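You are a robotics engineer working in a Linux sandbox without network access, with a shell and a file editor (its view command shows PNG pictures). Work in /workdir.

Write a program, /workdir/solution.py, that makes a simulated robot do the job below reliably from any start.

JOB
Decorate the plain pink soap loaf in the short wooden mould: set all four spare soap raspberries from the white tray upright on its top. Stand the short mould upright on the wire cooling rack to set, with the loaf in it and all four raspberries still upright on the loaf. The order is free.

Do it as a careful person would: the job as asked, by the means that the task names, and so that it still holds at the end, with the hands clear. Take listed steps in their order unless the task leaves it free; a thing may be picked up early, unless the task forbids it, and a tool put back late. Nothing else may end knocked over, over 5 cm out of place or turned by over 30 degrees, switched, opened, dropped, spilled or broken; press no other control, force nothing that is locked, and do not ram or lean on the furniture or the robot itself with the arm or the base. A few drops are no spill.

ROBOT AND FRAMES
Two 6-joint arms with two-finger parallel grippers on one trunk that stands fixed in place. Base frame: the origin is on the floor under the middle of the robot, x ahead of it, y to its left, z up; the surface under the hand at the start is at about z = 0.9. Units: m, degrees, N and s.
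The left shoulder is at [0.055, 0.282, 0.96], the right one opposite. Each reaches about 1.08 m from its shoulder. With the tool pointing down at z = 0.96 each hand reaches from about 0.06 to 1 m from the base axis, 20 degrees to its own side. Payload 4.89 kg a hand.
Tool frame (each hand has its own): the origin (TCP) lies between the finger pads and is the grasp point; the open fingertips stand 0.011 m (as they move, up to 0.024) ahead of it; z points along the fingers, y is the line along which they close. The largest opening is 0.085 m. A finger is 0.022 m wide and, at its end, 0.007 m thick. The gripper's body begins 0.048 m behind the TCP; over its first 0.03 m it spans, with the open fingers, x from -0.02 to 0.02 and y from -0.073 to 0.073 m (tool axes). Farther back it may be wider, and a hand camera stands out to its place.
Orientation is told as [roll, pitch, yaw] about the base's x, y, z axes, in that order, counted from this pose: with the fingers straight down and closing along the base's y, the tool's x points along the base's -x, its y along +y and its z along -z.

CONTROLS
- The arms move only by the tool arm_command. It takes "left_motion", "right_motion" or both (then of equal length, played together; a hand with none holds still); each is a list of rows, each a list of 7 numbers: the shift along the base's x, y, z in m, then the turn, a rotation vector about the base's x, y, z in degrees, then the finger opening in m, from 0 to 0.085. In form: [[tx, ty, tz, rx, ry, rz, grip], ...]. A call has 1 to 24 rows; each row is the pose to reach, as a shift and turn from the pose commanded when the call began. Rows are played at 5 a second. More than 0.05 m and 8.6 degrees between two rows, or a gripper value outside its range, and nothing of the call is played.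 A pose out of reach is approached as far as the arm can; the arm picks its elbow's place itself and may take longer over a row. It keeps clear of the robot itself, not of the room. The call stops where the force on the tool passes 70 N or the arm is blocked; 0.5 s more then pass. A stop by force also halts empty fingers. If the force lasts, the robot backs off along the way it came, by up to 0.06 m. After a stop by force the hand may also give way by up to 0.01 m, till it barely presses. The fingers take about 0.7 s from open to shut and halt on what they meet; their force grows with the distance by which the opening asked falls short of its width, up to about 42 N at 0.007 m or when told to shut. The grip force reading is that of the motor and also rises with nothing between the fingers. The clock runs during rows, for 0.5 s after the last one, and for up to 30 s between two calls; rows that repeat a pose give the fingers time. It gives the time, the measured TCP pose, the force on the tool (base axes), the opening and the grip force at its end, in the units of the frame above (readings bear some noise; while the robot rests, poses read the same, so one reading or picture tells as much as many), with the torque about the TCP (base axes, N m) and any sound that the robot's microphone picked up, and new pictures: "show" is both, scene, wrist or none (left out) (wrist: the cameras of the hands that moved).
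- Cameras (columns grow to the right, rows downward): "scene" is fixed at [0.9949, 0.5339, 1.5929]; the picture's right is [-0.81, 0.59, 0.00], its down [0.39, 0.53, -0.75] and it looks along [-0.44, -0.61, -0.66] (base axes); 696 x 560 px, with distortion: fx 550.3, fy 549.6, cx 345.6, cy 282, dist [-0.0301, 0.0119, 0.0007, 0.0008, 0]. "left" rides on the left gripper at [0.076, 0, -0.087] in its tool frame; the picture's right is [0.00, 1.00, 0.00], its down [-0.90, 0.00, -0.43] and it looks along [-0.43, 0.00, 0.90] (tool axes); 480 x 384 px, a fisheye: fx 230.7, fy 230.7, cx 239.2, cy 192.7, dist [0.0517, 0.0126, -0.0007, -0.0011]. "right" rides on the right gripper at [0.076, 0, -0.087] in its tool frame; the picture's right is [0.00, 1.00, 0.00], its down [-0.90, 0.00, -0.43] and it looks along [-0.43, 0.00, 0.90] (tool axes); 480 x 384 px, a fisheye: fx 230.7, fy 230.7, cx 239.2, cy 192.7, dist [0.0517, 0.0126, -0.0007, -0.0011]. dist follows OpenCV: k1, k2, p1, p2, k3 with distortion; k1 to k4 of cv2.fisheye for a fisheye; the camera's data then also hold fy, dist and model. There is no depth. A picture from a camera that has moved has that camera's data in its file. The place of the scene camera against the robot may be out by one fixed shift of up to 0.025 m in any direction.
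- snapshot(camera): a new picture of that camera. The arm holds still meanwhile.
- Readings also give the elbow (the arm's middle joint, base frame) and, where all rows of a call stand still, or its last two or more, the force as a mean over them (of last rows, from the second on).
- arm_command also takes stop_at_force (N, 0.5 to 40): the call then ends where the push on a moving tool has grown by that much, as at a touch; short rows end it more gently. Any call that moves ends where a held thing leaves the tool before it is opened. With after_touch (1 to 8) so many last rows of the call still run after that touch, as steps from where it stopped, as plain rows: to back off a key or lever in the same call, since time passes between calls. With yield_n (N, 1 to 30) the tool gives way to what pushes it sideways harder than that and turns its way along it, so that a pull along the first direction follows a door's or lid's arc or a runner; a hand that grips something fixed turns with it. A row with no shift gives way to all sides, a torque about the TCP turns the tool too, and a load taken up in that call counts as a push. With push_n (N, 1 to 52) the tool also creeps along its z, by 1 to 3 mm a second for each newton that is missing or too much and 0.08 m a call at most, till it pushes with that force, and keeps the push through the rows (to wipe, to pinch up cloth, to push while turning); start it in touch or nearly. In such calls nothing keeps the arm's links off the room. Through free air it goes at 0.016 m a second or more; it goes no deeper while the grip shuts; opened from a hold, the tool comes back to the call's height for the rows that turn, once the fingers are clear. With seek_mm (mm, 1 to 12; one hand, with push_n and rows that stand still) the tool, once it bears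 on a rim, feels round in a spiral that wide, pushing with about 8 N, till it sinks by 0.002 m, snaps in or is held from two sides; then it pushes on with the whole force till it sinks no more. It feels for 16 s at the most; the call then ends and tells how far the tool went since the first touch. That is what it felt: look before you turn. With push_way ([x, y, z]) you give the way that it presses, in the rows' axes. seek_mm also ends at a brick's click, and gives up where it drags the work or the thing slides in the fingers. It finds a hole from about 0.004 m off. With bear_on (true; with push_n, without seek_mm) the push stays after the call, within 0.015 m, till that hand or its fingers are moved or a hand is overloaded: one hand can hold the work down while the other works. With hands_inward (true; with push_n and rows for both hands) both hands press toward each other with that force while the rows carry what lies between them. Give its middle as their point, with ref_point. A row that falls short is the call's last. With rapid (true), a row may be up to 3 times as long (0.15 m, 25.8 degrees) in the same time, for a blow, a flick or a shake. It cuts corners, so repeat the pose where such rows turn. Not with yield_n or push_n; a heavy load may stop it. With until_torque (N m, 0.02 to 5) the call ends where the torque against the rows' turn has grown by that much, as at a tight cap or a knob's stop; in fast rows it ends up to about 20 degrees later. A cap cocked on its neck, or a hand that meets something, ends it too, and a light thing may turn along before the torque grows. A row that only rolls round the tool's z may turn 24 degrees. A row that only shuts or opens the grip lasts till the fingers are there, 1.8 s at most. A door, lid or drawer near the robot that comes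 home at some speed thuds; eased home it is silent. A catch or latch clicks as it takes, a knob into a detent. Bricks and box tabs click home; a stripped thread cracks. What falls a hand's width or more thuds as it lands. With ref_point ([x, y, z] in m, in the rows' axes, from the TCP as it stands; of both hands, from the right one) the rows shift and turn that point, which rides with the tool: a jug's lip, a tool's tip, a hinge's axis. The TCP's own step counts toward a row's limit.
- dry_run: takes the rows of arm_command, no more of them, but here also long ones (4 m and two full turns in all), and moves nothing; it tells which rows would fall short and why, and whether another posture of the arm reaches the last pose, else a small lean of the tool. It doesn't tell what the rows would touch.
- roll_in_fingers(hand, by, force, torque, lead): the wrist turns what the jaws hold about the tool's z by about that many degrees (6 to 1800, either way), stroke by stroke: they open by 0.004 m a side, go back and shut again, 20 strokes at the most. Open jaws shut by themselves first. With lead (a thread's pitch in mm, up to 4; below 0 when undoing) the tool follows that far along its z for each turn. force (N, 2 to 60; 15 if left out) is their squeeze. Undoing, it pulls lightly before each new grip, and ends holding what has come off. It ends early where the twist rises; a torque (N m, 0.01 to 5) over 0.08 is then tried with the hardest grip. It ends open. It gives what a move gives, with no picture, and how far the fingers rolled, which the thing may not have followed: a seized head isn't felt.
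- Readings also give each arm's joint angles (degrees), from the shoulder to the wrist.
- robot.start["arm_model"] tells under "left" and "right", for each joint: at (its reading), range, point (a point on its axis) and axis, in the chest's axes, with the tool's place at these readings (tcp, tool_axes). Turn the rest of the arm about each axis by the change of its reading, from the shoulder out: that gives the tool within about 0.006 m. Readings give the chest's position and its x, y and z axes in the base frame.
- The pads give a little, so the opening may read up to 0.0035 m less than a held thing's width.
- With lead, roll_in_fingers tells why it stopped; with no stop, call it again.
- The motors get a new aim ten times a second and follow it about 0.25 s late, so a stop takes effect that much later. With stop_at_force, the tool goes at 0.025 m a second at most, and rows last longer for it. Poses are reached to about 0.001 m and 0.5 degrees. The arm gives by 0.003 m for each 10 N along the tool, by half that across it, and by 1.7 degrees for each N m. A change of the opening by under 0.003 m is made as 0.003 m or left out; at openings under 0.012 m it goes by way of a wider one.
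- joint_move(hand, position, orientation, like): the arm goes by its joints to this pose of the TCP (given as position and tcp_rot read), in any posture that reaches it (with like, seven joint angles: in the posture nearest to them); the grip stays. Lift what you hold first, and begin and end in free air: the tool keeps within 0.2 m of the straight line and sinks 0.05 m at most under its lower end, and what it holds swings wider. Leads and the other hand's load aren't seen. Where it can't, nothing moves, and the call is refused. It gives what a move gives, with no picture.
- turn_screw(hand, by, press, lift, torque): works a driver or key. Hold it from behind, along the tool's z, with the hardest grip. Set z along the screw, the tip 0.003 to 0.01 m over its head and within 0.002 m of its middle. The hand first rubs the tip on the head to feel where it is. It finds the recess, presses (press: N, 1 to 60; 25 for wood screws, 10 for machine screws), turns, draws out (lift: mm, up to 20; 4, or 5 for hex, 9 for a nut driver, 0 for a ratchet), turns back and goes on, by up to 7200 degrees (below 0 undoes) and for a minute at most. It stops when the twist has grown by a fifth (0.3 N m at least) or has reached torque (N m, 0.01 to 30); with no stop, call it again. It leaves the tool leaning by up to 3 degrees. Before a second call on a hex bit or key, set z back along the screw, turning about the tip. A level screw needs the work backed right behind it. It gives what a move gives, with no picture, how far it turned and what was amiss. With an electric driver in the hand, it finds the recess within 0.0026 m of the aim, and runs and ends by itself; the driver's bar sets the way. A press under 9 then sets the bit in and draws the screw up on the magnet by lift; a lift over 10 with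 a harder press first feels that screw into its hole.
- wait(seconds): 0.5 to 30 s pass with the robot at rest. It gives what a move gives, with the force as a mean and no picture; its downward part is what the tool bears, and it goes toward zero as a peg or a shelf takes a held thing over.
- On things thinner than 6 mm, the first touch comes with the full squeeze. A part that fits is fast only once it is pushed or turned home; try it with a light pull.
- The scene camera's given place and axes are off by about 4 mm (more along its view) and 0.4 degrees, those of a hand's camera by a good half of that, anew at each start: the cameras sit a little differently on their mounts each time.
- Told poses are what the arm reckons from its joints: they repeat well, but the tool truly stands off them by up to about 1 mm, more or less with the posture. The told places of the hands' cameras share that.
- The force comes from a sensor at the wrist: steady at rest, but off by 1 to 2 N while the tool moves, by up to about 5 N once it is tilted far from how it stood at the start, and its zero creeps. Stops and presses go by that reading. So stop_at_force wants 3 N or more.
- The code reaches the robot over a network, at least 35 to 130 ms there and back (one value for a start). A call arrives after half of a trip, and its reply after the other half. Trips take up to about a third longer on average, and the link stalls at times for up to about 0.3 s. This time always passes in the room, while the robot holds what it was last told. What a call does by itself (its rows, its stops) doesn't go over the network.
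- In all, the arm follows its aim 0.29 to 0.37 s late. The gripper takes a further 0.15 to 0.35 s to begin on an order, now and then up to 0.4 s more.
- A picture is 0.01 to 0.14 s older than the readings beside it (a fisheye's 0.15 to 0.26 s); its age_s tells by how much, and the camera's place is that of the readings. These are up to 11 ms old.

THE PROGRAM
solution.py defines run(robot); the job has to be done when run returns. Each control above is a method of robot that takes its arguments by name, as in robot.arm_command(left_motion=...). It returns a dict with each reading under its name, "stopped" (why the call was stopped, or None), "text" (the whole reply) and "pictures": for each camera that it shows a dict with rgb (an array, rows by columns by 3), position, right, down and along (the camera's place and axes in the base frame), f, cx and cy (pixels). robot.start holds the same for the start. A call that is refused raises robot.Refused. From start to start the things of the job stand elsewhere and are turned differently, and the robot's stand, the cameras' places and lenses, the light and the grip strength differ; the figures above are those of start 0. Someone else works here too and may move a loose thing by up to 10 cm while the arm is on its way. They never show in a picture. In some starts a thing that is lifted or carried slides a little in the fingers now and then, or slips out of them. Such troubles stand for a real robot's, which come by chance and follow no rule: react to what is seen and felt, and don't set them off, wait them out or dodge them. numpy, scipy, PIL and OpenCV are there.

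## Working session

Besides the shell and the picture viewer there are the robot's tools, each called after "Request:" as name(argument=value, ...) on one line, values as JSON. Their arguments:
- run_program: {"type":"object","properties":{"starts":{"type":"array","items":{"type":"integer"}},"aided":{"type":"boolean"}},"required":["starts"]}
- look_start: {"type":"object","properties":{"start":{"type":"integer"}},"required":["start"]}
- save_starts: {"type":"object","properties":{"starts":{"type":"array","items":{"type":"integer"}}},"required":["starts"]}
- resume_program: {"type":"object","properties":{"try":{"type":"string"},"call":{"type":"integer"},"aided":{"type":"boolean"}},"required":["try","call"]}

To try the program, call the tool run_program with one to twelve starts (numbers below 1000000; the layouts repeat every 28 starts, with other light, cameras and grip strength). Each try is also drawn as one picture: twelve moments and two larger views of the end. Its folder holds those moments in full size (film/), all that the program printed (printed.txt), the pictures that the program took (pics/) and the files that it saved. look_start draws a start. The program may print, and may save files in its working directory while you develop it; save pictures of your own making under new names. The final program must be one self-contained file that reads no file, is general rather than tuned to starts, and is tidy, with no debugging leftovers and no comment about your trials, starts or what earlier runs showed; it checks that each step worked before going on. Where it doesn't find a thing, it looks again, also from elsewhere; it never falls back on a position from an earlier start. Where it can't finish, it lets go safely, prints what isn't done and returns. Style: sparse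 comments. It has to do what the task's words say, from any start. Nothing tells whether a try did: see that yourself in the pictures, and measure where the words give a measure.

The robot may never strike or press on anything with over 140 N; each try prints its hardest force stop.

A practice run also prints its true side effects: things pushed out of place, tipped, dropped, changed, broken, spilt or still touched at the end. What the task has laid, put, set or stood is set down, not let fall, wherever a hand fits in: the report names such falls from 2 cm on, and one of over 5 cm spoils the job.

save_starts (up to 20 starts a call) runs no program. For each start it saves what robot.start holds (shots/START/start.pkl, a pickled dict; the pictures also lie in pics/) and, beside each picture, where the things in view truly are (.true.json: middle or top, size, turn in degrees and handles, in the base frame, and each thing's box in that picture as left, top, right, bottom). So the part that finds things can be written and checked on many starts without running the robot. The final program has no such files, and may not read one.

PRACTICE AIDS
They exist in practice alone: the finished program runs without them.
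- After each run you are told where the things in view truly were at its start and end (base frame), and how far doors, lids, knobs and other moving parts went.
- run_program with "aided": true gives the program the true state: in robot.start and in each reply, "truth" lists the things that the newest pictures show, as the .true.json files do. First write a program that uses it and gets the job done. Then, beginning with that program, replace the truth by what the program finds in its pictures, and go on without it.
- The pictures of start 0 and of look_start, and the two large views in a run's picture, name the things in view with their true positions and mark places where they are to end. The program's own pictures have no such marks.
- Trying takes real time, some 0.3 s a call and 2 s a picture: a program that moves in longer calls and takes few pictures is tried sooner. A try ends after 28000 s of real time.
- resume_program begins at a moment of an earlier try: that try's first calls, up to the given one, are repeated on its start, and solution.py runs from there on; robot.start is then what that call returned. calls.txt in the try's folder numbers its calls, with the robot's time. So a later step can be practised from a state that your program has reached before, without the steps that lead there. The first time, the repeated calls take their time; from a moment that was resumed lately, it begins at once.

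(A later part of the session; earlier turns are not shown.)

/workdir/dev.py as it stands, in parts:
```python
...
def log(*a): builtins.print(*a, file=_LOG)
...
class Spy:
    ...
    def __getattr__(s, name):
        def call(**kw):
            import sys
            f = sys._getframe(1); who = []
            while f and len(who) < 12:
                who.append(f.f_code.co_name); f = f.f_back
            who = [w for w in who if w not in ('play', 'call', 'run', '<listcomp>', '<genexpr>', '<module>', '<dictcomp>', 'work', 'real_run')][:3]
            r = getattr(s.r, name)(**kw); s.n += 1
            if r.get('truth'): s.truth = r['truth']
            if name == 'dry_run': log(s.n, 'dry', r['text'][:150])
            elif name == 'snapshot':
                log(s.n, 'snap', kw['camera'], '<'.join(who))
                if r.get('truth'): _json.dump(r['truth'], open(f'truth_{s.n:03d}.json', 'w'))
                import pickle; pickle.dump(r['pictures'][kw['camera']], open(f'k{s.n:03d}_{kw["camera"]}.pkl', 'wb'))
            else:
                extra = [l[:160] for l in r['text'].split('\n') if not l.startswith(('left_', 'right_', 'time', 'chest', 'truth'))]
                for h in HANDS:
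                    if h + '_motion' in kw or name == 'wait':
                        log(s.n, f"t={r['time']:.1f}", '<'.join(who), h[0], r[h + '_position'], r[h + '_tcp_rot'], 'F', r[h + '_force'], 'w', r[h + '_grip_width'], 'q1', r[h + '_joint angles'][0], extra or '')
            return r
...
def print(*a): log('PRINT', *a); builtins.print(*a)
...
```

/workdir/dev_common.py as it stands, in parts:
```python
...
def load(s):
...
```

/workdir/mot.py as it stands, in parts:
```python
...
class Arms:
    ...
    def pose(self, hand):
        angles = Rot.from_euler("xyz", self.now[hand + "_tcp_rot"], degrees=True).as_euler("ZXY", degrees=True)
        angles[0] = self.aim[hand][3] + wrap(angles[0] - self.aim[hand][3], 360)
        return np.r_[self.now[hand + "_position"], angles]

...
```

```bash
cd /workdir && cut -c1-260 runs/011_start0/log.txt | sed -n 1,125p | grep -v "snap\|dry"
```

```text
    find_rack [ 0.3562 -0.2872] yaw 83.5 z 0.9180 0.77
1 t=3.1 move<travel<survey l [0.7201, 0.1702, 1.2005] [0.2, -20.0, 0.0] F [-0.8, 0.0, 0.2] w 0.0853 q1 11.2 ["left joints allow a turn about the tool's z of: [180.0, -160.0]", "right joints allow a turn about the tool's z of: [170.0, -180.0]"]
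1 t=3.1 move<travel<survey r [0.4319, -0.2957, 1.253] [0.0, 0.1, -6.2] F [0.1, 0.4, 0.2] w 0.0853 q1 -1.5 ["left joints allow a turn about the tool's z of: [180.0, -160.0]", "right joints allow a turn about the tool's z of: [170.0, -180.0]"]
    find_rack [ 0.3522 -0.2868] yaw 83.5 z 0.9180 1.00
    find_mould [0.9052 0.179 ] yaw 4.1 z 0.8965 1.00
    find_mould None
7 t=8.9 move<travel<come_beside l [0.8914, 0.2706, 1.0576] [-0.3, 43.1, 90.8] F [0.1, -0.6, -0.1] w 0.0853 q1 -10.4 ["left joints allow a turn about the tool's z of: [250.0, -90.0]"]
8 t=10.5 move<travel<come_beside l [0.8985, 0.2749, 1.0531] [0.0, 44.7, 93.9] F [-0.3, -0.2, -0.3] w 0.0853 q1 -11.0 ["left joints allow a turn about the tool's z of: [250.0, -90.0]"]
    find_mould [0.9052 0.1791] yaw 4.0 z 0.9043 1.00
10 t=14.1 move<come_beside<move_mould l [0.8991, 0.2743, 0.9882] [0.3, 45.0, 94.5] F [0.2, -0.3, -0.1] w 0.0853 q1 -11.0 ["left joints allow a turn about the tool's z of: [250.0, -90.0]"]
    find_mould [0.905  0.1793] yaw 3.8 z 0.9034 1.00
12 t=16.8 move<come_beside<move_mould l [0.8986, 0.2742, 0.9422] [-0.2, 45.3, 93.6] F [0.0, -0.4, 0.1] w 0.0853 q1 -11.1 ["left joints allow a turn about the tool's z of: [250.0, -90.0]"]
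    find_mould [0.9049 0.1794] yaw 4.1 z 0.9033 1.00
14 t=21.4 move<move_mould<step l [0.9039, 0.1939, 0.9438] [0.0, 44.8, 94.2] F [-0.3, 2.7, 0.9] w 0.0853 q1 -5.4 ["left joints allow a turn about the tool's z of: [260.0, -80.0]"]
15 t=23.1 move<leave_mould<move_mould l [0.9021, 0.2182, 0.9439] [-0.1, 44.8, 94.2] F [0.6, -1.0, -0.9] w 0.0853 q1 -7.1 ["left joints allow a turn about the tool's z of: [260.0, -90.0]"]
16 t=25.0 move<leave_mould<move_mould l [0.9024, 0.2182, 1.0539] [0.0, 44.7, 94.2] F [0.3, -0.5, -0.8] w 0.0853 q1 -7.1 ["left joints allow a turn about the tool's z of: [260.0, -90.0]"]
17 t=30.5 move<travel<come_beside l [0.8898, 0.224, 1.0525] [-14.3, 44.0, 84.0] F [0.4, -1.2, -0.5] w 0.0853 q1 -7.8 ["left joints allow a turn about the tool's z of: [260.0, -90.0]", "right joints allow a turn about the tool's z of: [70.0, -270.0]"]
17 t=30.5 move<travel<come_beside r [0.9028, 0.033, 1.0529] [13.5, 44.0, -76.8] F [2.0, -0.2, -0.1] w 0.0853 q1 10.0 ["left joints allow a turn about the tool's z of: [260.0, -90.0]", "right joints allow a turn about the tool's z of: [70.0, -270.0]"]
    find_mould [0.908  0.1284] yaw 4.2 z 0.9050 1.00
19 t=34.1 move<come_beside<move_mould l [0.8889, 0.2229, 0.988] [-13.9, 44.4, 84.2] F [0.1, -0.1, 0.1] w 0.0853 q1 -7.8 ["left joints allow a turn about the tool's z of: [260.0, -90.0]", "right joints allow a turn about the tool's z of: [70.0, -270.0]"]
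19 t=34.1 move<come_beside<move_mould r [0.9031, 0.033, 0.9884] [13.9, 44.2, -76.2] F [1.7, -0.2, 0.7] w 0.0853 q1 9.9 ["left joints allow a turn about the tool's z of: [260.0, -90.0]", "right joints allow a turn about the tool's z of: [70.0, -270.0]"]
    find_mould [0.9078 0.1287] yaw 4.2 z 0.9041 1.00
21 t=36.9 move<come_beside<move_mould l [0.8886, 0.2231, 0.9429] [-14.2, 44.0, 84.5] F [-0.5, -0.4, 0.4] w 0.0853 q1 -7.7 ["left joints allow a turn about the tool's z of: [260.0, -90.0]", "right joints allow a turn about the tool's z of: [70.0, -270.0]"]
21 t=36.9 move<come_beside<move_mould r [0.9032, 0.0322, 0.9426] [14.2, 44.4, -75.6] F [1.9, -0.1, -0.2] w 0.0853 q1 9.8 ["left joints allow a turn about the tool's z of: [260.0, -90.0]", "right joints allow a turn about the tool's z of: [70.0, -270.0]"]
    find_mould [0.9081 0.1287] yaw 4.2 z 0.9036 1.00
23 t=39.4 move<move_mould<step l [0.8916, 0.1927, 0.9432] [-13.6, 43.6, 84.6] F [-0.8, 7.9, -0.7] w 0.0856 q1 -5.4 ["left joints allow a turn about the tool's z of: [260.0, -80.0]", "right joints allow a turn about the tool's z of: [70.0, -270.0]"]
23 t=39.4 move<move_mould<step r [0.9016, 0.0629, 0.9436] [14.1, 43.7, -75.9] F [2.2, -7.2, -0.4] w 0.0856 q1 11.9 ["left joints allow a turn about the tool's z of: [260.0, -80.0]", "right joints allow a turn about the tool's z of: [70.0, -270.0]"]
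24 t=40.5 move<move_mould<step l [0.8924, 0.1924, 0.9429] [-13.6, 43.9, 84.6] F [-1.7, 19.1, -1.1] w 0.0856 q1 -5.4 ["left joints allow a turn about the tool's z of: [260.0, -80.0]", "right joints allow a turn about the tool's z of: [70.0, -270.0]"]
24 t=40.5 move<move_mould<step r [0.9026, 0.0629, 0.9439] [14.1, 43.5, -75.9] F [4.2, -17.4, -0.5] w 0.0856 q1 12.0 ["left joints allow a turn about the tool's z of: [260.0, -80.0]", "right joints allow a turn about the tool's z of: [70.0, -270.0]"]
25 t=41.6 move<move_mould<step l [0.8929, 0.1922, 0.9429] [-13.6, 43.9, 84.8] F [-2.0, 22.6, -1.2] w 0.0856 q1 -5.4 ["left joints allow a turn about the tool's z of: [260.0, -80.0]", "right joints allow a turn about the tool's z of: [70.0, -270.0]"]
25 t=41.6 move<move_mould<step r [0.9034, 0.0628, 0.9436] [14.0, 43.4, -75.8] F [2.5, -23.1, -1.1] w 0.0856 q1 12.0 ["left joints allow a turn about the tool's z of: [260.0, -80.0]", "right joints allow a turn about the tool's z of: [70.0, -270.0]"]
26 t=43.9 move_mould<step<_run_code l [0.8926, 0.1925, 0.9856] [-13.2, 43.7, 85.1] F [-1.4, 22.3, -5.4] w 0.0856 q1 -5.3 ["left joints allow a turn about the tool's z of: [260.0, -80.0]", "right joints allow a turn about the tool's z of: [70.0, -270.0]"]
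26 t=43.9 move_mould<step<_run_code r [0.9035, 0.0633, 0.9858] [13.7, 43.3, -76.1] F [3.4, -22.7, -5.3] w 0.0856 q1 12.0 ["left joints allow a turn about the tool's z of: [260.0, -80.0]", "right joints allow a turn about the tool's z of: [70.0, -270.0]"]
27 t=49.5 move_mould<step<_run_code l [0.6094, 0.1921, 0.987] [-13.3, 43.7, 85.1] F [-2.2, 30.2, -4.8] w 0.0856 q1 -8.3 ["left joints allow a turn about the tool's z of: [260.0, -90.0]", "right joints allow a turn about the tool's z of: [60.0, -280.0]"]
27 t=49.5 move_mould<step<_run_code r [0.6198, 0.0631, 0.9859] [13.8, 43.2, -76.3] F [5.0, -31.1, -5.8] w 0.0856 q1 17.7 ["left joints allow a turn about the tool's z of: [260.0, -90.0]", "right joints allow a turn about the tool's z of: [60.0, -280.0]"]
28 t=53.2 move_mould<step<_run_code l [0.4839, 0.1918, 0.9876] [-13.3, 43.6, 85.0] F [-2.4, 34.9, -5.1] w 0.0856 q1 -11.1 ["left joints allow a turn about the tool's z of: [250.0, -90.0]", "right joints allow a turn about the tool's z of: [60.0, -290.0]"]
28 t=53.2 move_mould<step<_run_code r [0.4942, 0.0628, 0.9865] [13.7, 43.2, -76.4] F [5.5, -35.2, -4.8] w 0.0856 q1 22.0 ["left joints allow a turn about the tool's z of: [250.0, -90.0]", "right joints allow a turn about the tool's z of: [60.0, -290.0]"]
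29 t=58.8 move_mould<step<_run_code l [0.3727, -0.0739, 0.9854] [-12.8, 43.6, 82.0] F [0.0, 34.3, -6.0] w 0.0856 q1 30.9 ["left joints allow a turn about the tool's z of: [300.0, -40.0]", "right joints allow a turn about the tool's z of: [110.0, -240.0]"]
29 t=58.8 move_mould<step<_run_code r [0.3737, -0.2032, 0.989] [14.3, 43.3, -79.3] F [2.5, -34.7, -4.1] w 0.086 q1 -18.2 ["left joints allow a turn about the tool's z of: [300.0, -40.0]", "right joints allow a turn about the tool's z of: [110.0, -240.0]"]
30 t=61.3 move_mould<step<_run_code l [0.3526, -0.1237, 0.9849] [-12.8, 43.3, 81.4] F [-0.4, 34.7, -6.4] w 0.0856 q1 37.9 ["left joints allow a turn about the tool's z of: [310.0, -40.0]", "right joints allow a turn about the tool's z of: [120.0, -220.0]"]
30 t=61.3 move_mould<step<_run_code r [0.352, -0.253, 0.9898] [14.5, 43.4, -79.7] F [2.6, -34.4, -2.8] w 0.086 q1 -31.4 ["left joints allow a turn about the tool's z of: [310.0, -40.0]", "right joints allow a turn about the tool's z of: [120.0, -220.0]"]
31 t=63.2 move_mould<step<_run_code l [0.3524, -0.1233, 0.9657] [-12.9, 43.4, 81.4] F [-0.1, 29.7, -5.9] w 0.0856 q1 37.9 ["left joints allow a turn about the tool's z of: [310.0, -40.0]", "right joints allow a turn about the tool's z of: [120.0, -220.0]"]
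31 t=63.2 move_mould<step<_run_code r [0.3522, -0.2531, 0.9696] [14.5, 43.4, -79.7] F [2.5, -30.5, -3.5] w 0.086 q1 -31.3 ["left joints allow a turn about the tool's z of: [310.0, -40.0]", "right joints allow a turn about the tool's z of: [120.0, -220.0]"]
32 t=64.3 move<set_mould_down<move_mould l [0.3519, -0.1234, 0.9629] [-12.9, 43.4, 81.4] F [0.7, 30.5, -5.5] w 0.0856 q1 38.0 ["left joints allow a turn about the tool's z of: [310.0, -40.0]", "right joints allow a turn about the tool's z of: [120.0, -220.0]"]
32 t=64.3 move<set_mould_down<move_mould r [0.352, -0.253, 0.9665] [14.5, 43.4, -79.6] F [2.3, -31.1, -3.1] w 0.086 q1 -31.3 ["left joints allow a turn about the tool's z of: [310.0, -40.0]", "right joints allow a turn about the tool's z of: [120.0, -220.0]"]
33 t=65.5 move<set_mould_down<move_mould l [0.352, -0.1235, 0.9612] [-13.4, 43.5, 80.7] F [-1.6, 30.2, -1.7] w 0.0856 q1 37.9 ["left joints allow a turn about the tool's z of: [310.0, -40.0]", "right joints allow a turn about the tool's z of: [120.0, -220.0]"]
33 t=65.5 move<set_mould_down<move_mould r [0.352, -0.2528, 0.9638] [14.7, 43.4, -79.6] F [3.8, -31.7, -2.5] w 0.086 q1 -31.5 ["left joints allow a turn about the tool's z of: [310.0, -40.0]", "right joints allow a turn about the tool's z of: [120.0, -220.0]"]
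34 t=66.6 move<set_mould_down<move_mould l [0.352, -0.1239, 0.9611] [-13.5, 43.9, 80.5] F [-1.4, 28.6, 4.9] w 0.086 q1 37.8 ["left joints allow a turn about the tool's z of: [310.0, -40.0]", "right joints allow a turn about the tool's z of: [120.0, -220.0]"]
34 t=66.6 move<set_mould_down<move_mould r [0.3523, -0.2536, 0.9622] [14.7, 43.5, -79.6] F [2.8, -31.4, 2.5] w 0.086 q1 -31.6 ["left joints allow a turn about the tool's z of: [310.0, -40.0]", "right joints allow a turn about the tool's z of: [120.0, -220.0]"]
35 t=68.5 move<leave_mould<set_mould_down l [0.3523, -0.0981, 0.9614] [-13.2, 43.8, 80.7] F [0.1, -0.6, -0.3] w 0.0853 q1 35.0 ["left joints allow a turn about the tool's z of: [300.0, -40.0]", "right joints allow a turn about the tool's z of: [130.0, -210.0]"
35 t=68.5 move<leave_mould<set_mould_down r [0.3519, -0.2789, 0.9628] [14.9, 43.3, -79.4] F [1.8, 0.3, -0.1] w 0.0853 q1 -37.0 ["left joints allow a turn about the tool's z of: [300.0, -40.0]", "right joints allow a turn about the tool's z of: [130.0, -210.0]"
36 t=70.4 move<leave_mould<set_mould_down l [0.3524, -0.0986, 1.0717] [-13.2, 43.8, 80.7] F [-0.4, -0.5, -0.9] w 0.0853 q1 35.0 ["left joints allow a turn about the tool's z of: [300.0, -40.0]", "right joints allow a turn about the tool's z of: [130.0, -210.0]
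36 t=70.4 move<leave_mould<set_mould_down r [0.3517, -0.2791, 1.0723] [15.0, 43.3, -79.4] F [2.2, -0.2, -0.7] w 0.0853 q1 -37.1 ["left joints allow a turn about the tool's z of: [300.0, -40.0]", "right joints allow a turn about the tool's z of: [130.0, -210.0]
37 t=76.0 move<travel<survey l [0.7133, 0.1654, 1.1981] [-0.1, -18.8, 1.6] F [-0.8, -0.1, 0.4] w 0.0853 q1 11.7 ["left joints allow a turn about the tool's z of: [180.0, -160.0]", "right joints allow a turn about the tool's z of: [160.0, -180.0]"]
37 t=76.0 move<travel<survey r [0.4268, -0.2948, 1.2505] [0.1, 0.7, -7.8] F [-0.6, 0.4, 0.1] w 0.0853 q1 -1.5 ["left joints allow a turn about the tool's z of: [180.0, -160.0]", "right joints allow a turn about the tool's z of: [160.0, -180.0]"]
38 t=77.3 move<travel<survey l [0.72, 0.1705, 1.1994] [0.2, -20.1, 0.1] F [-0.5, 0.1, -0.1] w 0.0853 q1 11.2 ["left joints allow a turn about the tool's z of: [180.0, -160.0]", "right joints allow a turn about the tool's z of: [170.0, -180.0]"]
38 t=77.3 move<travel<survey r [0.4274, -0.2956, 1.2524] [-0.2, 0.2, -6.6] F [0.0, 0.3, -0.1] w 0.0853 q1 -1.4 ["left joints allow a turn about the tool's z of: [180.0, -160.0]", "right joints allow a turn about the tool's z of: [170.0, -180.0]"]
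    find_rack [ 0.2806 -0.3612] yaw -3.5 z 0.9180 0.62
    find_mould None
    find_mould [ 0.3628 -0.1876] yaw 0.2 z 0.9165 1.00
41 t=82.8 move<travel<survey l [0.6201, 0.3498, 1.1996] [0.1, -20.1, -0.4] F [-0.2, -0.6, -0.3] w 0.0853 q1 -7.8 ["left joints allow a turn about the tool's z of: [160.0, -180.0]", "right joints allow a turn about the tool's z of: [120.0, -220.0]", 'the right 
41 t=82.8 move<travel<survey r [0.2763, -0.4363, 1.2531] [0.0, -0.4, -93.5] F [0.0, -0.5, -0.4] w 0.0853 q1 -42.1 ["left joints allow a turn about the tool's z of: [160.0, -180.0]", "right joints allow a turn about the tool's z of: [120.0, -220.0]", 'the right
    find_rack [ 0.2827 -0.357 ] yaw -6.0 z 0.9180 1.00
    find_mould None
    find_mould None
46 t=88.6 move<travel<come_beside l [0.3552, -0.0853, 1.0558] [-13.7, 43.2, 79.3] F [0.4, -0.4, -0.3] w 0.0853 q1 33.2 ["left joints allow a turn about the tool's z of: [300.0, -40.0]", "right joints allow a turn about the tool's z of: [130.0, -210.0]", 'the r
46 t=88.6 move<travel<come_beside r [0.3495, -0.2859, 1.0567] [13.6, 43.4, -80.7] F [1.6, 0.1, 0.5] w 0.0853 q1 -38.4 ["left joints allow a turn about the tool's z of: [300.0, -40.0]", "right joints allow a turn about the tool's z of: [130.0, -210.0]", 'the ri
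47 t=89.9 move<travel<come_beside l [0.3506, -0.0917, 1.053] [-13.7, 44.2, 80.6] F [0.6, -0.4, -0.3] w 0.0853 q1 34.4 ["left joints allow a turn about the tool's z of: [300.0, -40.0]", "right joints allow a turn about the tool's z of: [130.0, -210.0]"]
47 t=89.9 move<travel<come_beside r [0.3514, -0.2835, 1.0527] [14.0, 44.3, -79.6] F [2.1, 0.2, 0.4] w 0.0853 q1 -38.0 ["left joints allow a turn about the tool's z of: [300.0, -40.0]", "right joints allow a turn about the tool's z of: [130.0, -210.0]"]
    find_mould [ 0.3662 -0.192 ] yaw 2.9 z 0.9228 1.00
49 t=93.5 move<come_beside<move_mould l [0.3489, -0.0965, 0.9882] [-14.4, 44.4, 82.6] F [-0.2, -0.8, 0.3] w 0.0853 q1 35.8 ["left joints allow a turn about the tool's z of: [310.0, -40.0]", "right joints allow a turn about the tool's z of: [130.0, -210.0]"]
49 t=93.5 move<come_beside<move_mould r [0.3582, -0.2882, 0.988] [14.3, 44.4, -77.2] F [2.1, 0.0, 0.2] w 0.0853 q1 -37.2 ["left joints allow a turn about the tool's z of: [310.0, -40.0]", "right joints allow a turn about the tool's z of: [130.0, -210.0]"]
    find_mould [ 0.3661 -0.1921] yaw 2.7 z 0.9218 1.00
51 t=96.3 move<come_beside<move_mould l [0.3499, -0.0971, 0.9427] [-13.7, 44.1, 83.0] F [0.1, -0.5, 0.2] w 0.0853 q1 35.8 ["left joints allow a turn about the tool's z of: [310.0, -40.0]", "right joints allow a turn about the tool's z of: [130.0, -210.0]"]
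51 t=96.3 move<come_beside<move_mould r [0.3593, -0.2882, 0.9436] [13.7, 44.1, -77.6] F [2.3, 0.2, 0.8] w 0.0853 q1 -36.7 ["left joints allow a turn about the tool's z of: [310.0, -40.0]", "right joints allow a turn about the tool's z of: [130.0, -210.0]"]
    find_mould [ 0.3661 -0.1922] yaw 2.8 z 0.9216 1.00
53 t=98.7 move<move_mould<step l [0.3519, -0.1282, 0.943] [-13.7, 43.9, 83.2] F [-0.9, 12.9, -0.7] w 0.0856 q1 39.1 ["left joints allow a turn about the tool's z of: [310.0, -30.0]", "right joints allow a turn about the tool's z of: [130.0, -220.0]"]
53 t=98.7 move<move_mould<step r [0.3574, -0.2584, 0.9431] [14.0, 43.8, -77.4] F [3.0, -14.6, -2.0] w 0.0856 q1 -31.0 ["left joints allow a turn about the tool's z of: [310.0, -30.0]", "right joints allow a turn about the tool's z of: [130.0, -220.0]"]
54 t=99.8 move<move_mould<step l [0.3519, -0.128, 0.943] [-13.7, 43.8, 83.5] F [-1.8, 26.5, -0.7] w 0.0856 q1 39.2 ["left joints allow a turn about the tool's z of: [310.0, -30.0]", "right joints allow a turn about the tool's z of: [130.0, -220.0]"]
54 t=99.8 move<move_mould<step r [0.358, -0.2577, 0.9434] [14.0, 43.5, -77.3] F [3.3, -26.6, -4.7] w 0.0856 q1 -30.7 ["left joints allow a turn about the tool's z of: [310.0, -30.0]", "right joints allow a turn about the tool's z of: [130.0, -220.0]"]
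55 t=102.1 move_mould<step<_run_code l [0.3513, -0.1279, 0.986] [-13.8, 43.5, 83.5] F [-0.3, 27.7, -5.6] w 0.0856 q1 39.4 ["left joints allow a turn about the tool's z of: [310.0, -30.0]", "right joints allow a turn about the tool's z of: [130.0, -220.0]"]
55 t=102.1 move_mould<step<_run_code r [0.3577, -0.2578, 0.9883] [14.2, 43.5, -77.1] F [2.9, -27.9, -4.8] w 0.0856 q1 -30.8 ["left joints allow a turn about the tool's z of: [310.0, -30.0]", "right joints allow a turn about the tool's z of: [130.0, -220.0]"]
56 t=104.1 move_mould<step<_run_code l [0.333, -0.1278, 0.9856] [-13.8, 43.4, 83.5] F [-0.3, 27.9, -5.9] w 0.0856 q1 41.0 ["left joints allow a turn about the tool's z of: [310.0, -30.0]", "right joints allow a turn about the tool's z of: [130.0, -210.0]"]
56 t=104.1 move_mould<step<_run_code r [0.3393, -0.2576, 0.988] [14.3, 43.5, -77.0] F [3.5, -28.6, -4.1] w 0.0856 q1 -33.3 ["left joints allow a turn about the tool's z of: [310.0, -30.0]", "right joints allow a turn about the tool's z of: [130.0, -210.0]"]
57 t=108.0 move_mould<step<_run_code l [0.3348, -0.2679, 0.9871] [-14.5, 43.6, 81.6] F [10.8, 26.8, -0.3] w 0.0863 q1 51.8 ["left joints allow a turn about the tool's z of: [320.0, -30.0]", "right joints allow a turn about the tool's z of: [150.0, -190.0]", 't
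57 t=108.0 move_mould<step<_run_code r [0.3313, -0.3968, 0.9879] [14.0, 43.7, -81.0] F [8.3, -18.0, 0.0] w 0.0868 q1 -60.0 ["left joints allow a turn about the tool's z of: [320.0, -30.0]", "right joints allow a turn about the tool's z of: [150.0, -190.0]", 't
PRINT Trouble: the hold on the mould is not sound
58 t=109.3 move<leave_mould<set_mould_down l [0.3326, -0.2509, 0.9881] [-14.4, 43.8, 81.5] F [-0.4, -0.8, -0.5] w 0.0853 q1 50.7 ["left joints allow a turn about the tool's z of: [320.0, -30.0]", "right joints allow a turn about the tool's z of: [160.0, -190.0
58 t=109.3 move<leave_mould<set_mould_down r [0.3298, -0.4147, 0.9872] [14.1, 43.7, -80.8] F [2.4, -0.1, -0.3] w 0.0853 q1 -62.2 ["left joints allow a turn about the tool's z of: [320.0, -30.0]", "right joints allow a turn about the tool's z of: [160.0, -190.0
59 t=111.6 move<leave_mould<set_mould_down l [0.3358, -0.2432, 0.9867] [-14.4, 43.7, 81.5] F [-0.1, -0.9, -0.4] w 0.0853 q1 49.9 ["left joints allow a turn about the tool's z of: [320.0, -30.0]", "right joints allow a turn about the tool's z of: [160.0, -190.0
59 t=111.6 move<leave_mould<set_mould_down r [0.3308, -0.4212, 0.9878] [14.1, 43.6, -80.9] F [2.4, -0.1, -0.6] w 0.0853 q1 -62.7 ["left joints allow a turn about the tool's z of: [320.0, -30.0]", "right joints allow a turn about the tool's z of: [160.0, -190.0
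60 t=113.5 move<leave_mould<set_mould_down l [0.3351, -0.2435, 1.0968] [-14.4, 43.7, 81.5] F [-0.1, -0.4, -1.1] w 0.0853 q1 50.0 ["left joints allow a turn about the tool's z of: [320.0, -30.0]", "right joints allow a turn about the tool's z of: [160.0, -190.0
60 t=113.5 move<leave_mould<set_mould_down r [0.3309, -0.4209, 1.0981] [14.1, 43.6, -80.9] F [2.4, -0.5, 0.0] w 0.0853 q1 -62.6 ["left joints allow a turn about the tool's z of: [320.0, -30.0]", "right joints allow a turn about the tool's z of: [160.0, -190.0]
61 t=120.0 move<travel<survey l [0.7143, 0.1624, 1.1985] [-0.1, -19.0, 1.7] F [-0.7, -0.6, 0.1] w 0.0853 q1 12.0 ["left joints allow a turn about the tool's z of: [180.0, -160.0]", "right joints allow a turn about the tool's z of: [120.0, -220.0]", 'the right 
61 t=120.0 move<travel<survey r [0.277, -0.434, 1.25] [0.1, 1.1, -96.3] F [-0.1, -0.9, -1.4] w 0.0853 q1 -43.1 ["left joints allow a turn about the tool's z of: [180.0, -160.0]", "right joints allow a turn about the tool's z of: [120.0, -220.0]", 'the right up
62 t=121.3 move<travel<survey l [0.7199, 0.1704, 1.1999] [-0.4, -20.1, 0.2] F [-0.9, -0.5, 0.0] w 0.0853 q1 11.0 ["left joints allow a turn about the tool's z of: [180.0, -160.0]", "right joints allow a turn about the tool's z of: [120.0, -230.0]", 'hardest pr
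62 t=121.3 move<travel<survey r [0.2748, -0.4324, 1.253] [0.0, -0.1, -95.8] F [-0.2, 0.0, -0.6] w 0.0853 q1 -41.7 ["left joints allow a turn about the tool's z of: [180.0, -160.0]", "right joints allow a turn about the tool's z of: [120.0, -230.0]", 'hardest p
    find_rack [ 0.3764 -0.3042] yaw -89.0 z 0.9180 0.62
    find_mould None
    find_mould [ 0.364  -0.3328] yaw -0.3 z 0.9144 1.00
65 t=127.1 move<travel<survey l [0.6197, 0.3499, 1.1991] [-0.1, -19.9, 0.0] F [-0.4, -0.4, -0.2] w 0.0853 q1 -7.8 ["left joints allow a turn about the tool's z of: [160.0, -180.0]", "right joints allow a turn about the tool's z of: [170.0, -170.0]", 'hardest p
65 t=127.1 move<travel<survey r [0.4522, -0.3033, 1.2533] [0.0, -0.1, 1.0] F [-0.1, -0.6, -0.1] w 0.0853 q1 -2.5 ["left joints allow a turn about the tool's z of: [160.0, -180.0]", "right joints allow a turn about the tool's z of: [170.0, -170.0]", 'hardest pr
```

View /workdir/runs/011_start0/film.png

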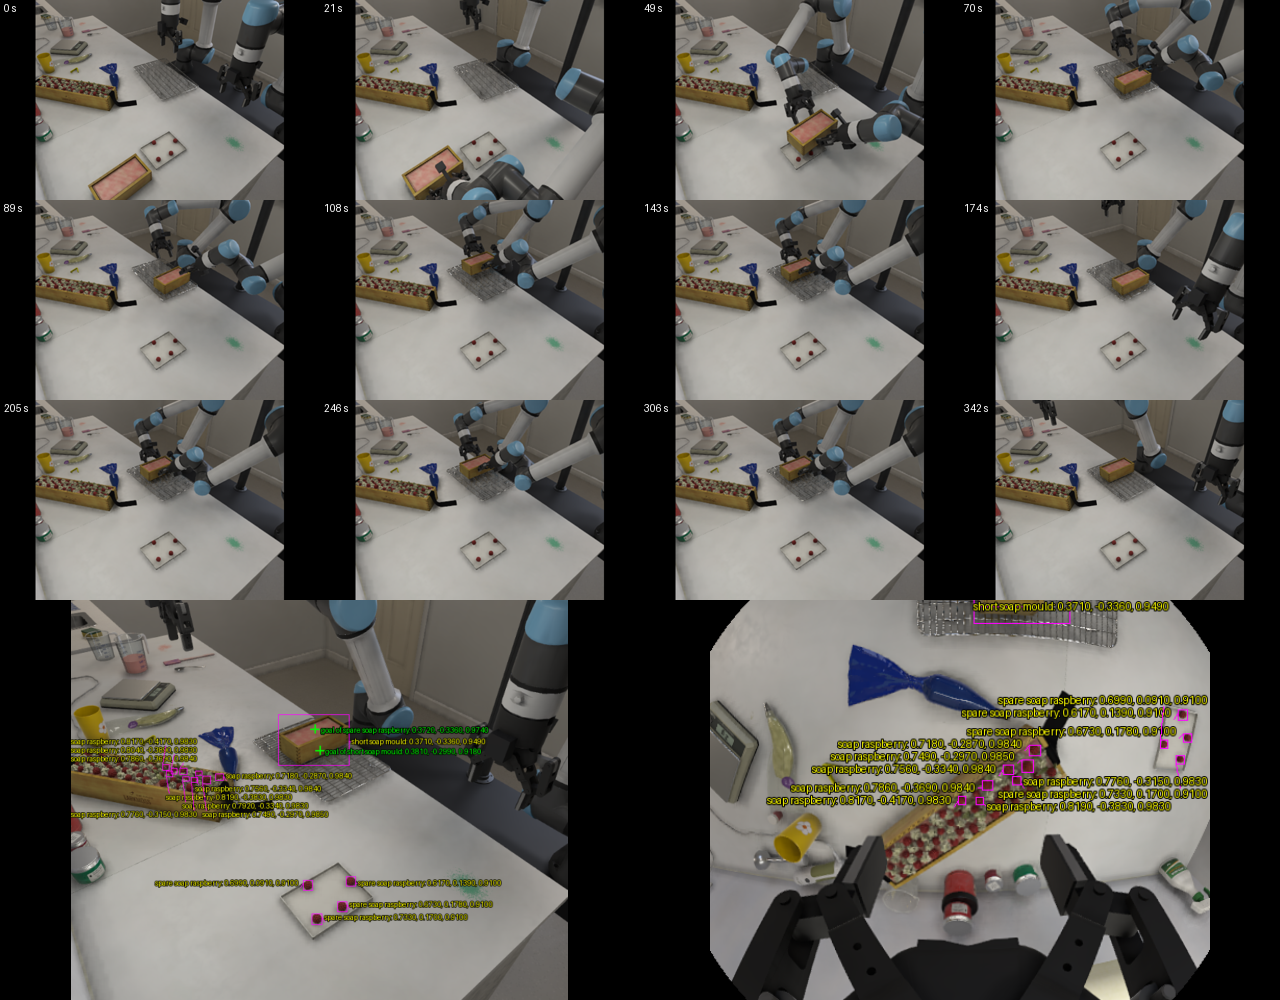

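```bash
cd /workdir && sed -i "s/l.startswith(('left_', 'right_', 'time', 'chest', 'truth'))/l.startswith(('left_', 'right_', 'time', 'chest', 'truth', 'left joints', 'right joints', 'hardest'))/" dev.py && cat > lg.sh <<'E'
# usage: lg.sh run from to
sed -e 's/"left joints allow[^"]*",\? \?//; s/"right joints allow[^"]*",\? \?//; s/np.float64//g; s/\[\]$//; s/; the commanded pose.*//; s/the force on the tool changed by as much as was asked/TOUCH/; s/ q1 [-0-9.]*//' runs/$1/log.txt | sed -n "$2,$3p" | grep -v "dry every\| snap " | cut -c1-${4:-210}
E
grep -n "PRINT" runs/011_start27/log.txt | head -20
```

```text
102:PRINT Trouble: a move stopped: stopped in row 11 (left hand): the held thing left the tool; the commanded pose is now the measured one
283:PRINT Trouble: the fingers met something beside the raspberry
329:PRINT Trouble: the fingers met something beside the raspberry
375:PRINT Trouble: the fingers met something beside the raspberry
419:PRINT Trouble: the fingers met something beside the raspberry
465:PRINT Trouble: the fingers met something beside the raspberry
511:PRINT Trouble: the fingers met something beside the raspberry
557:PRINT Trouble: the fingers met something beside the raspberry
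603:PRINT Trouble: the fingers met something beside the raspberry
652:PRINT Trouble: the fingers missed the raspberry
799:PRINT Done: the mould stands on the rack with four raspberries upright on the loaf.
```

View /workdir/runs/011_start27/film.png

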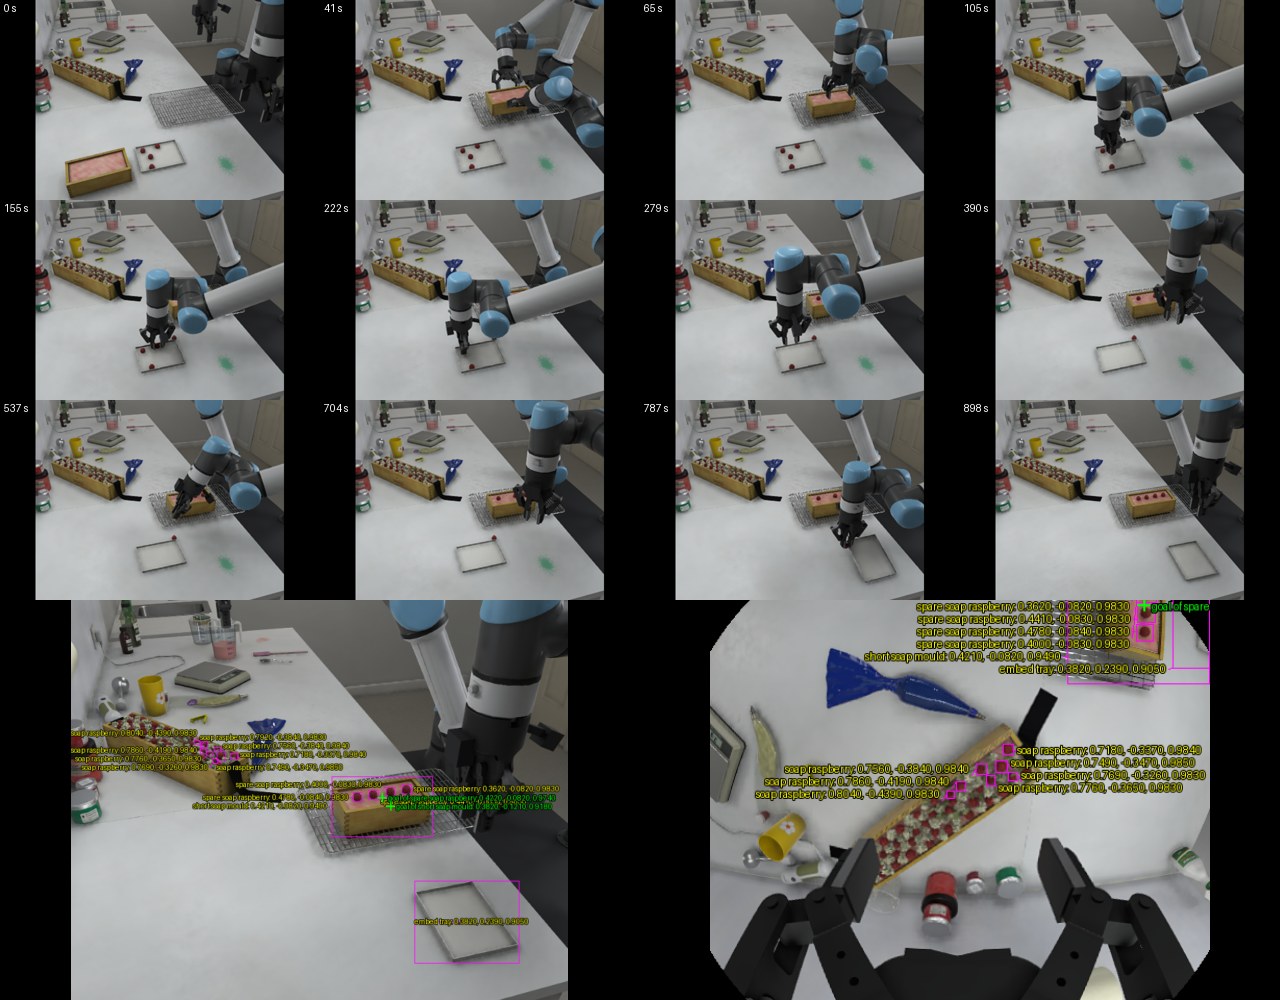

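```bash
cd /workdir && sh lg.sh 011_start27 84 125; echo ...; sh lg.sh 011_start27 238 330; cat > tr.py <<'E'
import json,glob,sys
last=None
for f in sorted(glob.glob(f'runs/{sys.argv[1]}/truth_*.json')):
    T=json.load(open(f)); cur=[(t['name'][:5],t['centre'],t.get('yaw'),t.get('tilt')) for t in T if t['name'] in('spare soap raspberry','embed tray')]
    new=[c for c in cur if last is None or c not in last]
    last=(last or [])+new
    if new: print(f[-8:-5],*new)
E
python tr.py 011_start27
```

```text
    calibrate (array([-0.0017,  0.0001, -0.    ,  0.001 , -0.0062,  0.0003]), [3, 3, 3, 3])
    fit 3 [0.6251 0.1043 0.9105] 0 0 [1.34 3.71 2.96 3.6 ]
    fit 3 [0.6843 0.1128 0.9105] 0 0 [1.22 3.92 3.08 3.47]
    fit 3 [0.6702 0.1981 0.9105] 0 0 [2.03 3.46 3.81 3.19]
    fit 3 [0.6632 0.1499 0.9105] 0 0 [1.2  4.14 2.91 2.94]
    find_tray [0.6295 0.1486] yaw 0.0 z 0.9000 0.86
46 t=90.8 move<travel<hover l [0.6629, 0.1494, 1.0398] [-0.1, -0.1, 30.3] F [-0.6, 0.1, -0.4] w 0.028 
47 t=92.8 move<travel<hover l [0.6637, 0.1508, 0.9665] [0.0, 0.0, 29.9] F [-0.7, 0.0, 0.5] w 0.028 
    find_berries [([0.6255, 0.105, 0.9075], (9.5)), ([0.6635, 0.1499, 0.9075], (9.3)), ([0.6847, 0.1131, 0.9075], (9.4))]
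49 t=96.1 touch<come_down<pick l [0.6633, 0.1499, 0.9304] [0.0, 0.0, 29.9] F [0.4, 0.2, -0.3] w 0.028 
50 t=99.6 touch<come_down<pick l [0.6633, 0.15, 0.9255] [0.0, 0.0, 29.9] F [-0.3, -0.1, 2.8] w 0.028 
51 t=100.8 move<pick<step l [0.6633, 0.15, 0.9255] [0.0, 0.0, 29.9] F [-0.3, -0.4, 2.5] w 0.028 
52 t=103.2 fingers<pick<step l [0.6633, 0.1499, 0.9262] [0.0, 0.0, 29.9] F [-0.2, -0.6, 2.4] w 0.0184 
53 t=105.0 move<pick<step l [0.6639, 0.1498, 0.9552] [0.0, 0.0, 29.9] F [-0.3, -0.5, -0.8] w 0.0184 
54 t=106.2 move<carry<place l [0.664, 0.1497, 0.9701] [0.0, 0.0, 29.9] F [0.3, -0.7, -0.3] w 0.0184 
55 t=108.9 move<carry<place l [0.529, 0.0458, 0.9702] [0.0, -0.2, 16.6] F [-0.4, -0.4, -0.3] w 0.0131 ['stopped in row 11 (left hand): the held thing left the tool
PRINT Trouble: a move stopped: stopped in row 11 (left hand): the held thing left the tool
56 t=110.9 fingers<let_go<recover l [0.5289, 0.0455, 0.9703] [-0.1, -0.1, 16.6] F [-0.5, -0.1, -0.1] w 0.0301 
57 t=112.7 move<let_go<recover l [0.5291, 0.0454, 0.9995] [-0.1, -0.1, 16.6] F [-0.5, -0.1, -0.6] w 0.0301 
58 t=114.1 move<travel<recover l [0.5289, 0.0455, 1.0409] [-0.1, -0.1, 16.6] F [-0.2, 0.2, -0.6] w 0.0301 
58 t=114.1 move<travel<recover r [0.6995, -0.4203, 1.2993] [-0.1, 0.0, -0.4] F [0.1, -0.1, 0.1] w 0.0851 
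59 t=118.6 move<travel<read_loaf l [0.4213, -0.0066, 1.0399] [-0.1, -0.2, 89.6] F [0.6, 0.1, -0.3] w 0.0301 
59 t=118.6 move<travel<read_loaf r [0.6994, -0.4202, 1.3002] [-0.1, 0.0, 0.1] F [0.1, 0.0, 0.3] w 0.0851 
    find_mould [ 0.4205 -0.0824] yaw -0.4 z 0.9155 1.00
    find_berries [([0.5505, 0.0802, 0.9055], (9.0)), ([0.6247, 0.1035, 0.9075], (8.8)), ([0.6843, 0.1121, 0.9075], (8.7))]
61 t=122.2 move<travel<read_tray l [0.6289, 0.2246, 1.0395] [0.2, 0.2, 90.0] F [-0.5, -0.4, -0.3] w 0.0301 
    find_tray [0.6294 0.149 ] yaw 0.0 z 0.9000 0.90
    find_berries [([0.6254, 0.1049, 0.9075], (9.4)), ([0.5485, 0.0775, 0.9055], (9.4)), ([0.6843, 0.1131, 0.9075], (9.1)), ([0.6703, 0.1982, 0.9075], (9.4))]
64 t=128.6 move<travel<examine l [0.8211, 0.2277, 1.0396] [0.0, -0.1, -23.8] F [-0.6, -0.3, 0.4] w 0.0301 
65 t=131.2 move<travel<examine l [0.8578, 0.2277, 1.0402] [0.0, -0.1, -45.2] F [-0.8, -0.5, -0.2] w 0.0301 
    find_berries [([0.6705, 0.1982, 0.9075], (9.1)), ([0.6844, 0.1136, 0.9075], (9.2)), ([0.6253, 0.1045, 0.9075], (9.4))]
68 t=136.7 move<travel<examine l [0.5702, 0.3363, 1.0399] [-0.2, 0.3, 44.8] F [-0.3, -0.7, -0.1] w 0.0301 
    find_berries [([0.6251, 0.1041, 0.9075], (9.5)), ([0.6699, 0.1978, 0.9075], (8.9)), ([0.6839, 0.1131, 0.9075], (9.1))]
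    fit 3 [0.6252 0.1044 0.9105] 0 0 [1.37 4.18 3.1  3.84]
...
149 t=307.0 touch<come_down<put l [0.4083, -0.0833, 1.003] [0.3, 0.2, -0.4] F [-0.4, 0.0, 0.3] w 0.0184 
150 t=310.7 touch<come_down<put l [0.4082, -0.0831, 0.9985] [0.3, 0.1, -0.4] F [0.0, 0.1, 0.8] w 0.0184 ["stopped in row 15 (left hand): TOUCH
151 t=312.7 fingers<let_go<put l [0.4082, -0.0831, 0.9985] [0.3, 0.1, -0.4] F [-0.2, -0.1, 0.4] w 0.0301 
152 t=314.5 move<let_go<put l [0.4082, -0.0826, 1.0287] [0.3, 0.1, -0.4] F [-0.5, 0.2, -0.7] w 0.0301 
153 t=315.7 move<travel<read_loaf l [0.4085, -0.0826, 1.0399] [0.2, 0.1, -0.4] F [0.0, -0.1, -0.7] w 0.0301 
153 t=315.7 move<travel<read_loaf r [0.7002, -0.4202, 1.3] [-0.1, 0.0, 0.1] F [0.3, 0.2, 0.0] w 0.0851 
154 t=320.9 move<travel<read_loaf l [0.4217, -0.0067, 1.04] [-0.1, 0.0, 89.6] F [-0.2, 0.0, -0.2] w 0.0301 
154 t=320.9 move<travel<read_loaf r [0.7002, -0.4201, 1.3] [-0.1, 0.0, 0.1] F [0.1, 0.2, 0.2] w 0.0851 
    find_mould [ 0.4206 -0.0824] yaw -0.3 z 0.9161 1.00
    find_berries [([0.3996, -0.0831, 0.9795], (9.8)), ([0.3613, -0.0817, 0.9795], (10.0)), ([0.4774, -0.0839, 0.9795], (9.7)), ([0.5507, 0.0804, 0.9055], (9.0))]
    fit 1 [ 0.3994 -0.0831  0.9825] 0 0 [ 0.49  2.33 99.   99.  ]
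    fit 1 [ 0.361  -0.0817  0.9825] 0 0 [ 1.14  1.74 99.   99.  ]
    fit 1 [ 0.4777 -0.0839  0.9825] 0 0 [ 1.02  1.56 99.   99.  ]
156 t=324.5 move<travel<read_tray l [0.6295, 0.2247, 1.04] [-0.1, -0.2, 90.1] F [-1.4, 0.4, 0.2] w 0.0301 
    find_tray [0.6263 0.1486] yaw 0.0 z 0.9000 0.94
    find_berries [([0.5483, 0.0774, 0.9055], (9.4))]
    find_tray [0.6263 0.1486] yaw 0.0 z 0.9000 0.94
159 t=329.5 move<travel<loose_spots l [0.5824, 0.1002, 1.1198] [0.0, 0.0, 45.0] F [-0.6, 0.8, -0.3] w 0.0301 
    find_berries [([0.5498, 0.0789, 0.9055], (9.2))]
162 t=331.6 move<travel<find_stray l [0.6038, 0.1324, 1.0399] [0.0, 0.0, 45.0] F [-0.8, -0.2, -0.2] w 0.0301 
    find_berries [([0.5495, 0.0788, 0.9055], (9.6))]
165 t=337.1 move<travel<examine l [0.7474, 0.169, 1.0401] [-0.1, 0.2, -45.0] F [-1.3, 0.5, -0.2] w 0.0301 
    find_berries [([0.5481, 0.0765, 0.9055], (8.8))]
168 t=342.6 move<travel<examine l [0.4585, 0.2772, 1.0398] [-0.1, -0.1, 45.0] F [-0.4, 0.0, 0.1] w 0.0301 
    find_berries [([0.549, 0.0776, 0.9055], (8.3))]
    fit 3 [0.5476 0.0792 0.9085] 133 162 [7.36 6.42 3.49 7.94]
171 t=345.0 move<travel<free_place l [0.5041, 0.2741, 1.1605] [0.2, 0.1, 45.0] F [-0.7, 0.2, -0.7] w 0.0301 
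173 t=349.4 move<travel<hover l [0.543, 0.0778, 1.0395] [-0.2, -25.1, -17.5] F [-1.2, 1.0, 0.1] w 0.0272 
174 t=351.4 move<travel<hover l [0.5427, 0.0778, 0.9668] [0.4, -25.0, -17.7] F [-0.6, 1.2, 0.2] w 0.0269 
    find_berries [([0.5519, 0.078, 0.9055], (9.1))]
176 t=354.7 touch<come_down<pick l [0.5429, 0.0781, 0.9362] [-0.1, -25.0, -17.5] F [-0.8, 0.4, 1.2] w 0.0272 ["stopped in row 12 (left hand): TOUCH
177 t=356.0 touch<come_down<pick l [0.5428, 0.0781, 0.9362] [-0.1, -25.0, -17.5] F [-0.3, 0.3, 1.2] w 0.0272 ["stopped in row 2 (left hand): TOUCH
PRINT Trouble: the fingers met something beside the raspberry
178 t=357.8 move<travel<recover l [0.542, 0.0786, 1.0399] [-0.2, -25.0, -17.4] F [-0.5, 0.5, -0.2] w 0.0272 
178 t=357.8 move<travel<recover r [0.7001, -0.4201, 1.3001] [-0.1, 0.0, 0.1] F [0.0, 0.0, 0.1] w 0.0851 
179 t=359.0 move<travel<recover l [0.5432, 0.0779, 1.0399] [-0.2, -25.0, -17.4] F [-1.2, 0.5, -0.3] w 0.0272 
179 t=359.0 move<travel<recover r [0.7001, -0.4202, 1.3001] [-0.1, 0.0, 0.1] F [0.1, -0.1, 0.1] w 0.0851 
180 t=364.6 move<travel<read_loaf l [0.4229, -0.0051, 1.0398] [-0.1, -0.3, 87.9] F [0.0, 0.6, -0.7] w 0.0272 
180 t=364.6 move<travel<read_loaf r [0.7001, -0.4201, 1.3] [-0.1, 0.0, 0.1] F [0.2, -0.3, -0.1] w 0.0851 
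181 t=366.0 move<travel<read_loaf l [0.4215, -0.0064, 1.0397] [0.0, -0.3, 89.5] F [-0.3, 0.1, -0.2] w 0.0272 
181 t=366.0 move<travel<read_loaf r [0.7001, -0.4202, 1.3] [-0.1, 0.0, 0.1] F [0.3, -0.2, 0.1] w 0.0851 
    find_mould [ 0.4206 -0.0825] yaw -0.5 z 0.9158 1.00
    find_berries [([0.3997, -0.0834, 0.9795], (9.8)), ([0.3614, -0.0819, 0.9795], (10.0)), ([0.4774, -0.0842, 0.9795], (9.8)), ([0.5506, 0.0799, 0.9055], (9.0))]
    fit 1 [ 0.3995 -0.0834  0.9825] 0 0 [ 0.49  2.5  99.   99.  ]
    fit 1 [ 0.3611 -0.0819  0.9825] 0 0 [ 0.96  1.37 99.   99.  ]
    fit 1 [ 0.4777 -0.0842  0.9825] 0 0 [ 0.88  1.36 99.   99.  ]
183 t=369.7 move<travel<read_tray l [0.6265, 0.2247, 1.0406] [0.3, 0.1, 89.8] F [-1.5, 0.0, 0.1] w 0.0272 
    find_tray [0.6263 0.1487] yaw 0.0 z 0.9000 0.89
    find_berries [([0.5484, 0.0773, 0.9055], (9.4))]
    find_tray [0.6263 0.1487] yaw 0.0 z 0.9000 0.89
186 t=374.5 move<travel<loose_spots l [0.5822, 0.0995, 1.1197] [-0.1, -0.2, 45.5] F [-0.8, 0.7, -0.5] w 0.0272 
    find_berries [([0.5495, 0.0792, 0.9055], (9.4))]
189 t=376.6 move<travel<find_stray l [0.6033, 0.1332, 1.0401] [-0.1, 0.3, 44.6] F [-0.8, -0.1, 0.0] w 0.0272 
    find_berries [([0.5495, 0.0791, 0.9055], (9.7))]
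192 t=382.0 move<travel<examine l [0.7475, 0.1697, 1.0399] [0.1, 0.0, -44.8] F [-0.7, 0.2, 0.1] w 0.0272 
    find_berries [([0.5481, 0.0764, 0.9055], (8.7))]
195 t=387.5 move<travel<examine l [0.459, 0.2772, 1.0401] [-0.1, 0.0, 44.9] F [-0.6, 0.2, 0.6] w 0.0272 
    find_berries [([0.549, 0.0775, 0.9055], (8.4))]
    fit 3 [0.5475 0.0793 0.9085] 133 164 [8.   6.58 4.08 8.55]
198 t=389.9 move<travel<free_place l [0.5039, 0.2737, 1.16] [-0.1, 0.0, 44.9] F [-1.3, 0.1, -0.2] w 0.0272 
200 t=394.3 move<travel<hover l [0.5425, 0.0777, 1.0398] [0.4, -24.8, -16.1] F [-0.8, 0.9, 0.3] w 0.0272 
201 t=396.3 move<travel<hover l [0.5428, 0.0785, 0.9666] [-0.1, -25.2, -16.3] F [-0.6, 0.6, 0.8] w 0.0269 
    find_berries [([0.5523, 0.0782, 0.9055], (9.3))]
203 t=399.6 touch<come_down<pick l [0.5428, 0.0784, 0.9363] [-0.1, -25.2, -16.3] F [-0.5, 0.7, 2.0] w 0.0272 ["stopped in row 12 (left hand): TOUCH
204 t=400.8 touch<come_down<pick l [0.5427, 0.0779, 0.9362] [0.1, -25.0, -16.1] F [-1.0, 0.5, 1.9] w 0.0272 ["stopped in row 2 (left hand): TOUCH
PRINT Trouble: the fingers met something beside the raspberry
205 t=402.6 move<travel<recover l [0.5428, 0.078, 1.04] [0.0, -25.0, -16.0] F [-0.8, 0.8, -0.3] w 0.0272 
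002 ('spare', [0.626, 0.106, 0.91], 76.0, 0) ('spare', [0.664, 0.151, 0.91], -9.0, 0) ('spare', [0.685, 0.114, 0.91], 25.0, 0) ('spare', [0.671, 0.199, 0.91], 130.0, 0) ('embed', [0.63, 0.15, 0.905], -90.0, 0)
060 ('spare', [0.549, 0.08, 0.908], 125.0, 133)
085 ('spare', [0.362, -0.083, 1.012], 157.0, 2)
092 ('spare', [0.362, -0.082, 0.983], 157.0, 0)
116 ('spare', [0.479, -0.083, 1.013], 23.0, 1)
123 ('spare', [0.478, -0.084, 0.983], 23.0, 0)
148 ('spare', [0.401, -0.082, 1.013], -141.0, 2)
155 ('spare', [0.4, -0.083, 0.983], -141.0, 0) ('embed', [0.627, 0.15, 0.905], -90.0, 0)
209 ('embed', [0.626, 0.15, 0.905], -90.0, 0)
402 ('spare', [0.558, 0.071, 0.908], 84.0, 105) ('embed', [0.619, 0.142, 0.905], -88.0, 0)
439 ('spare', [0.467, 0.177, 0.908], 160.0, 0) ('embed', [0.382, 0.239, 0.905], -1.0, 0)
473 ('spare', [0.442, -0.083, 1.013], 155.0, 1)
480 ('spare', [0.441, -0.083, 0.983], 156.0, 0)
```

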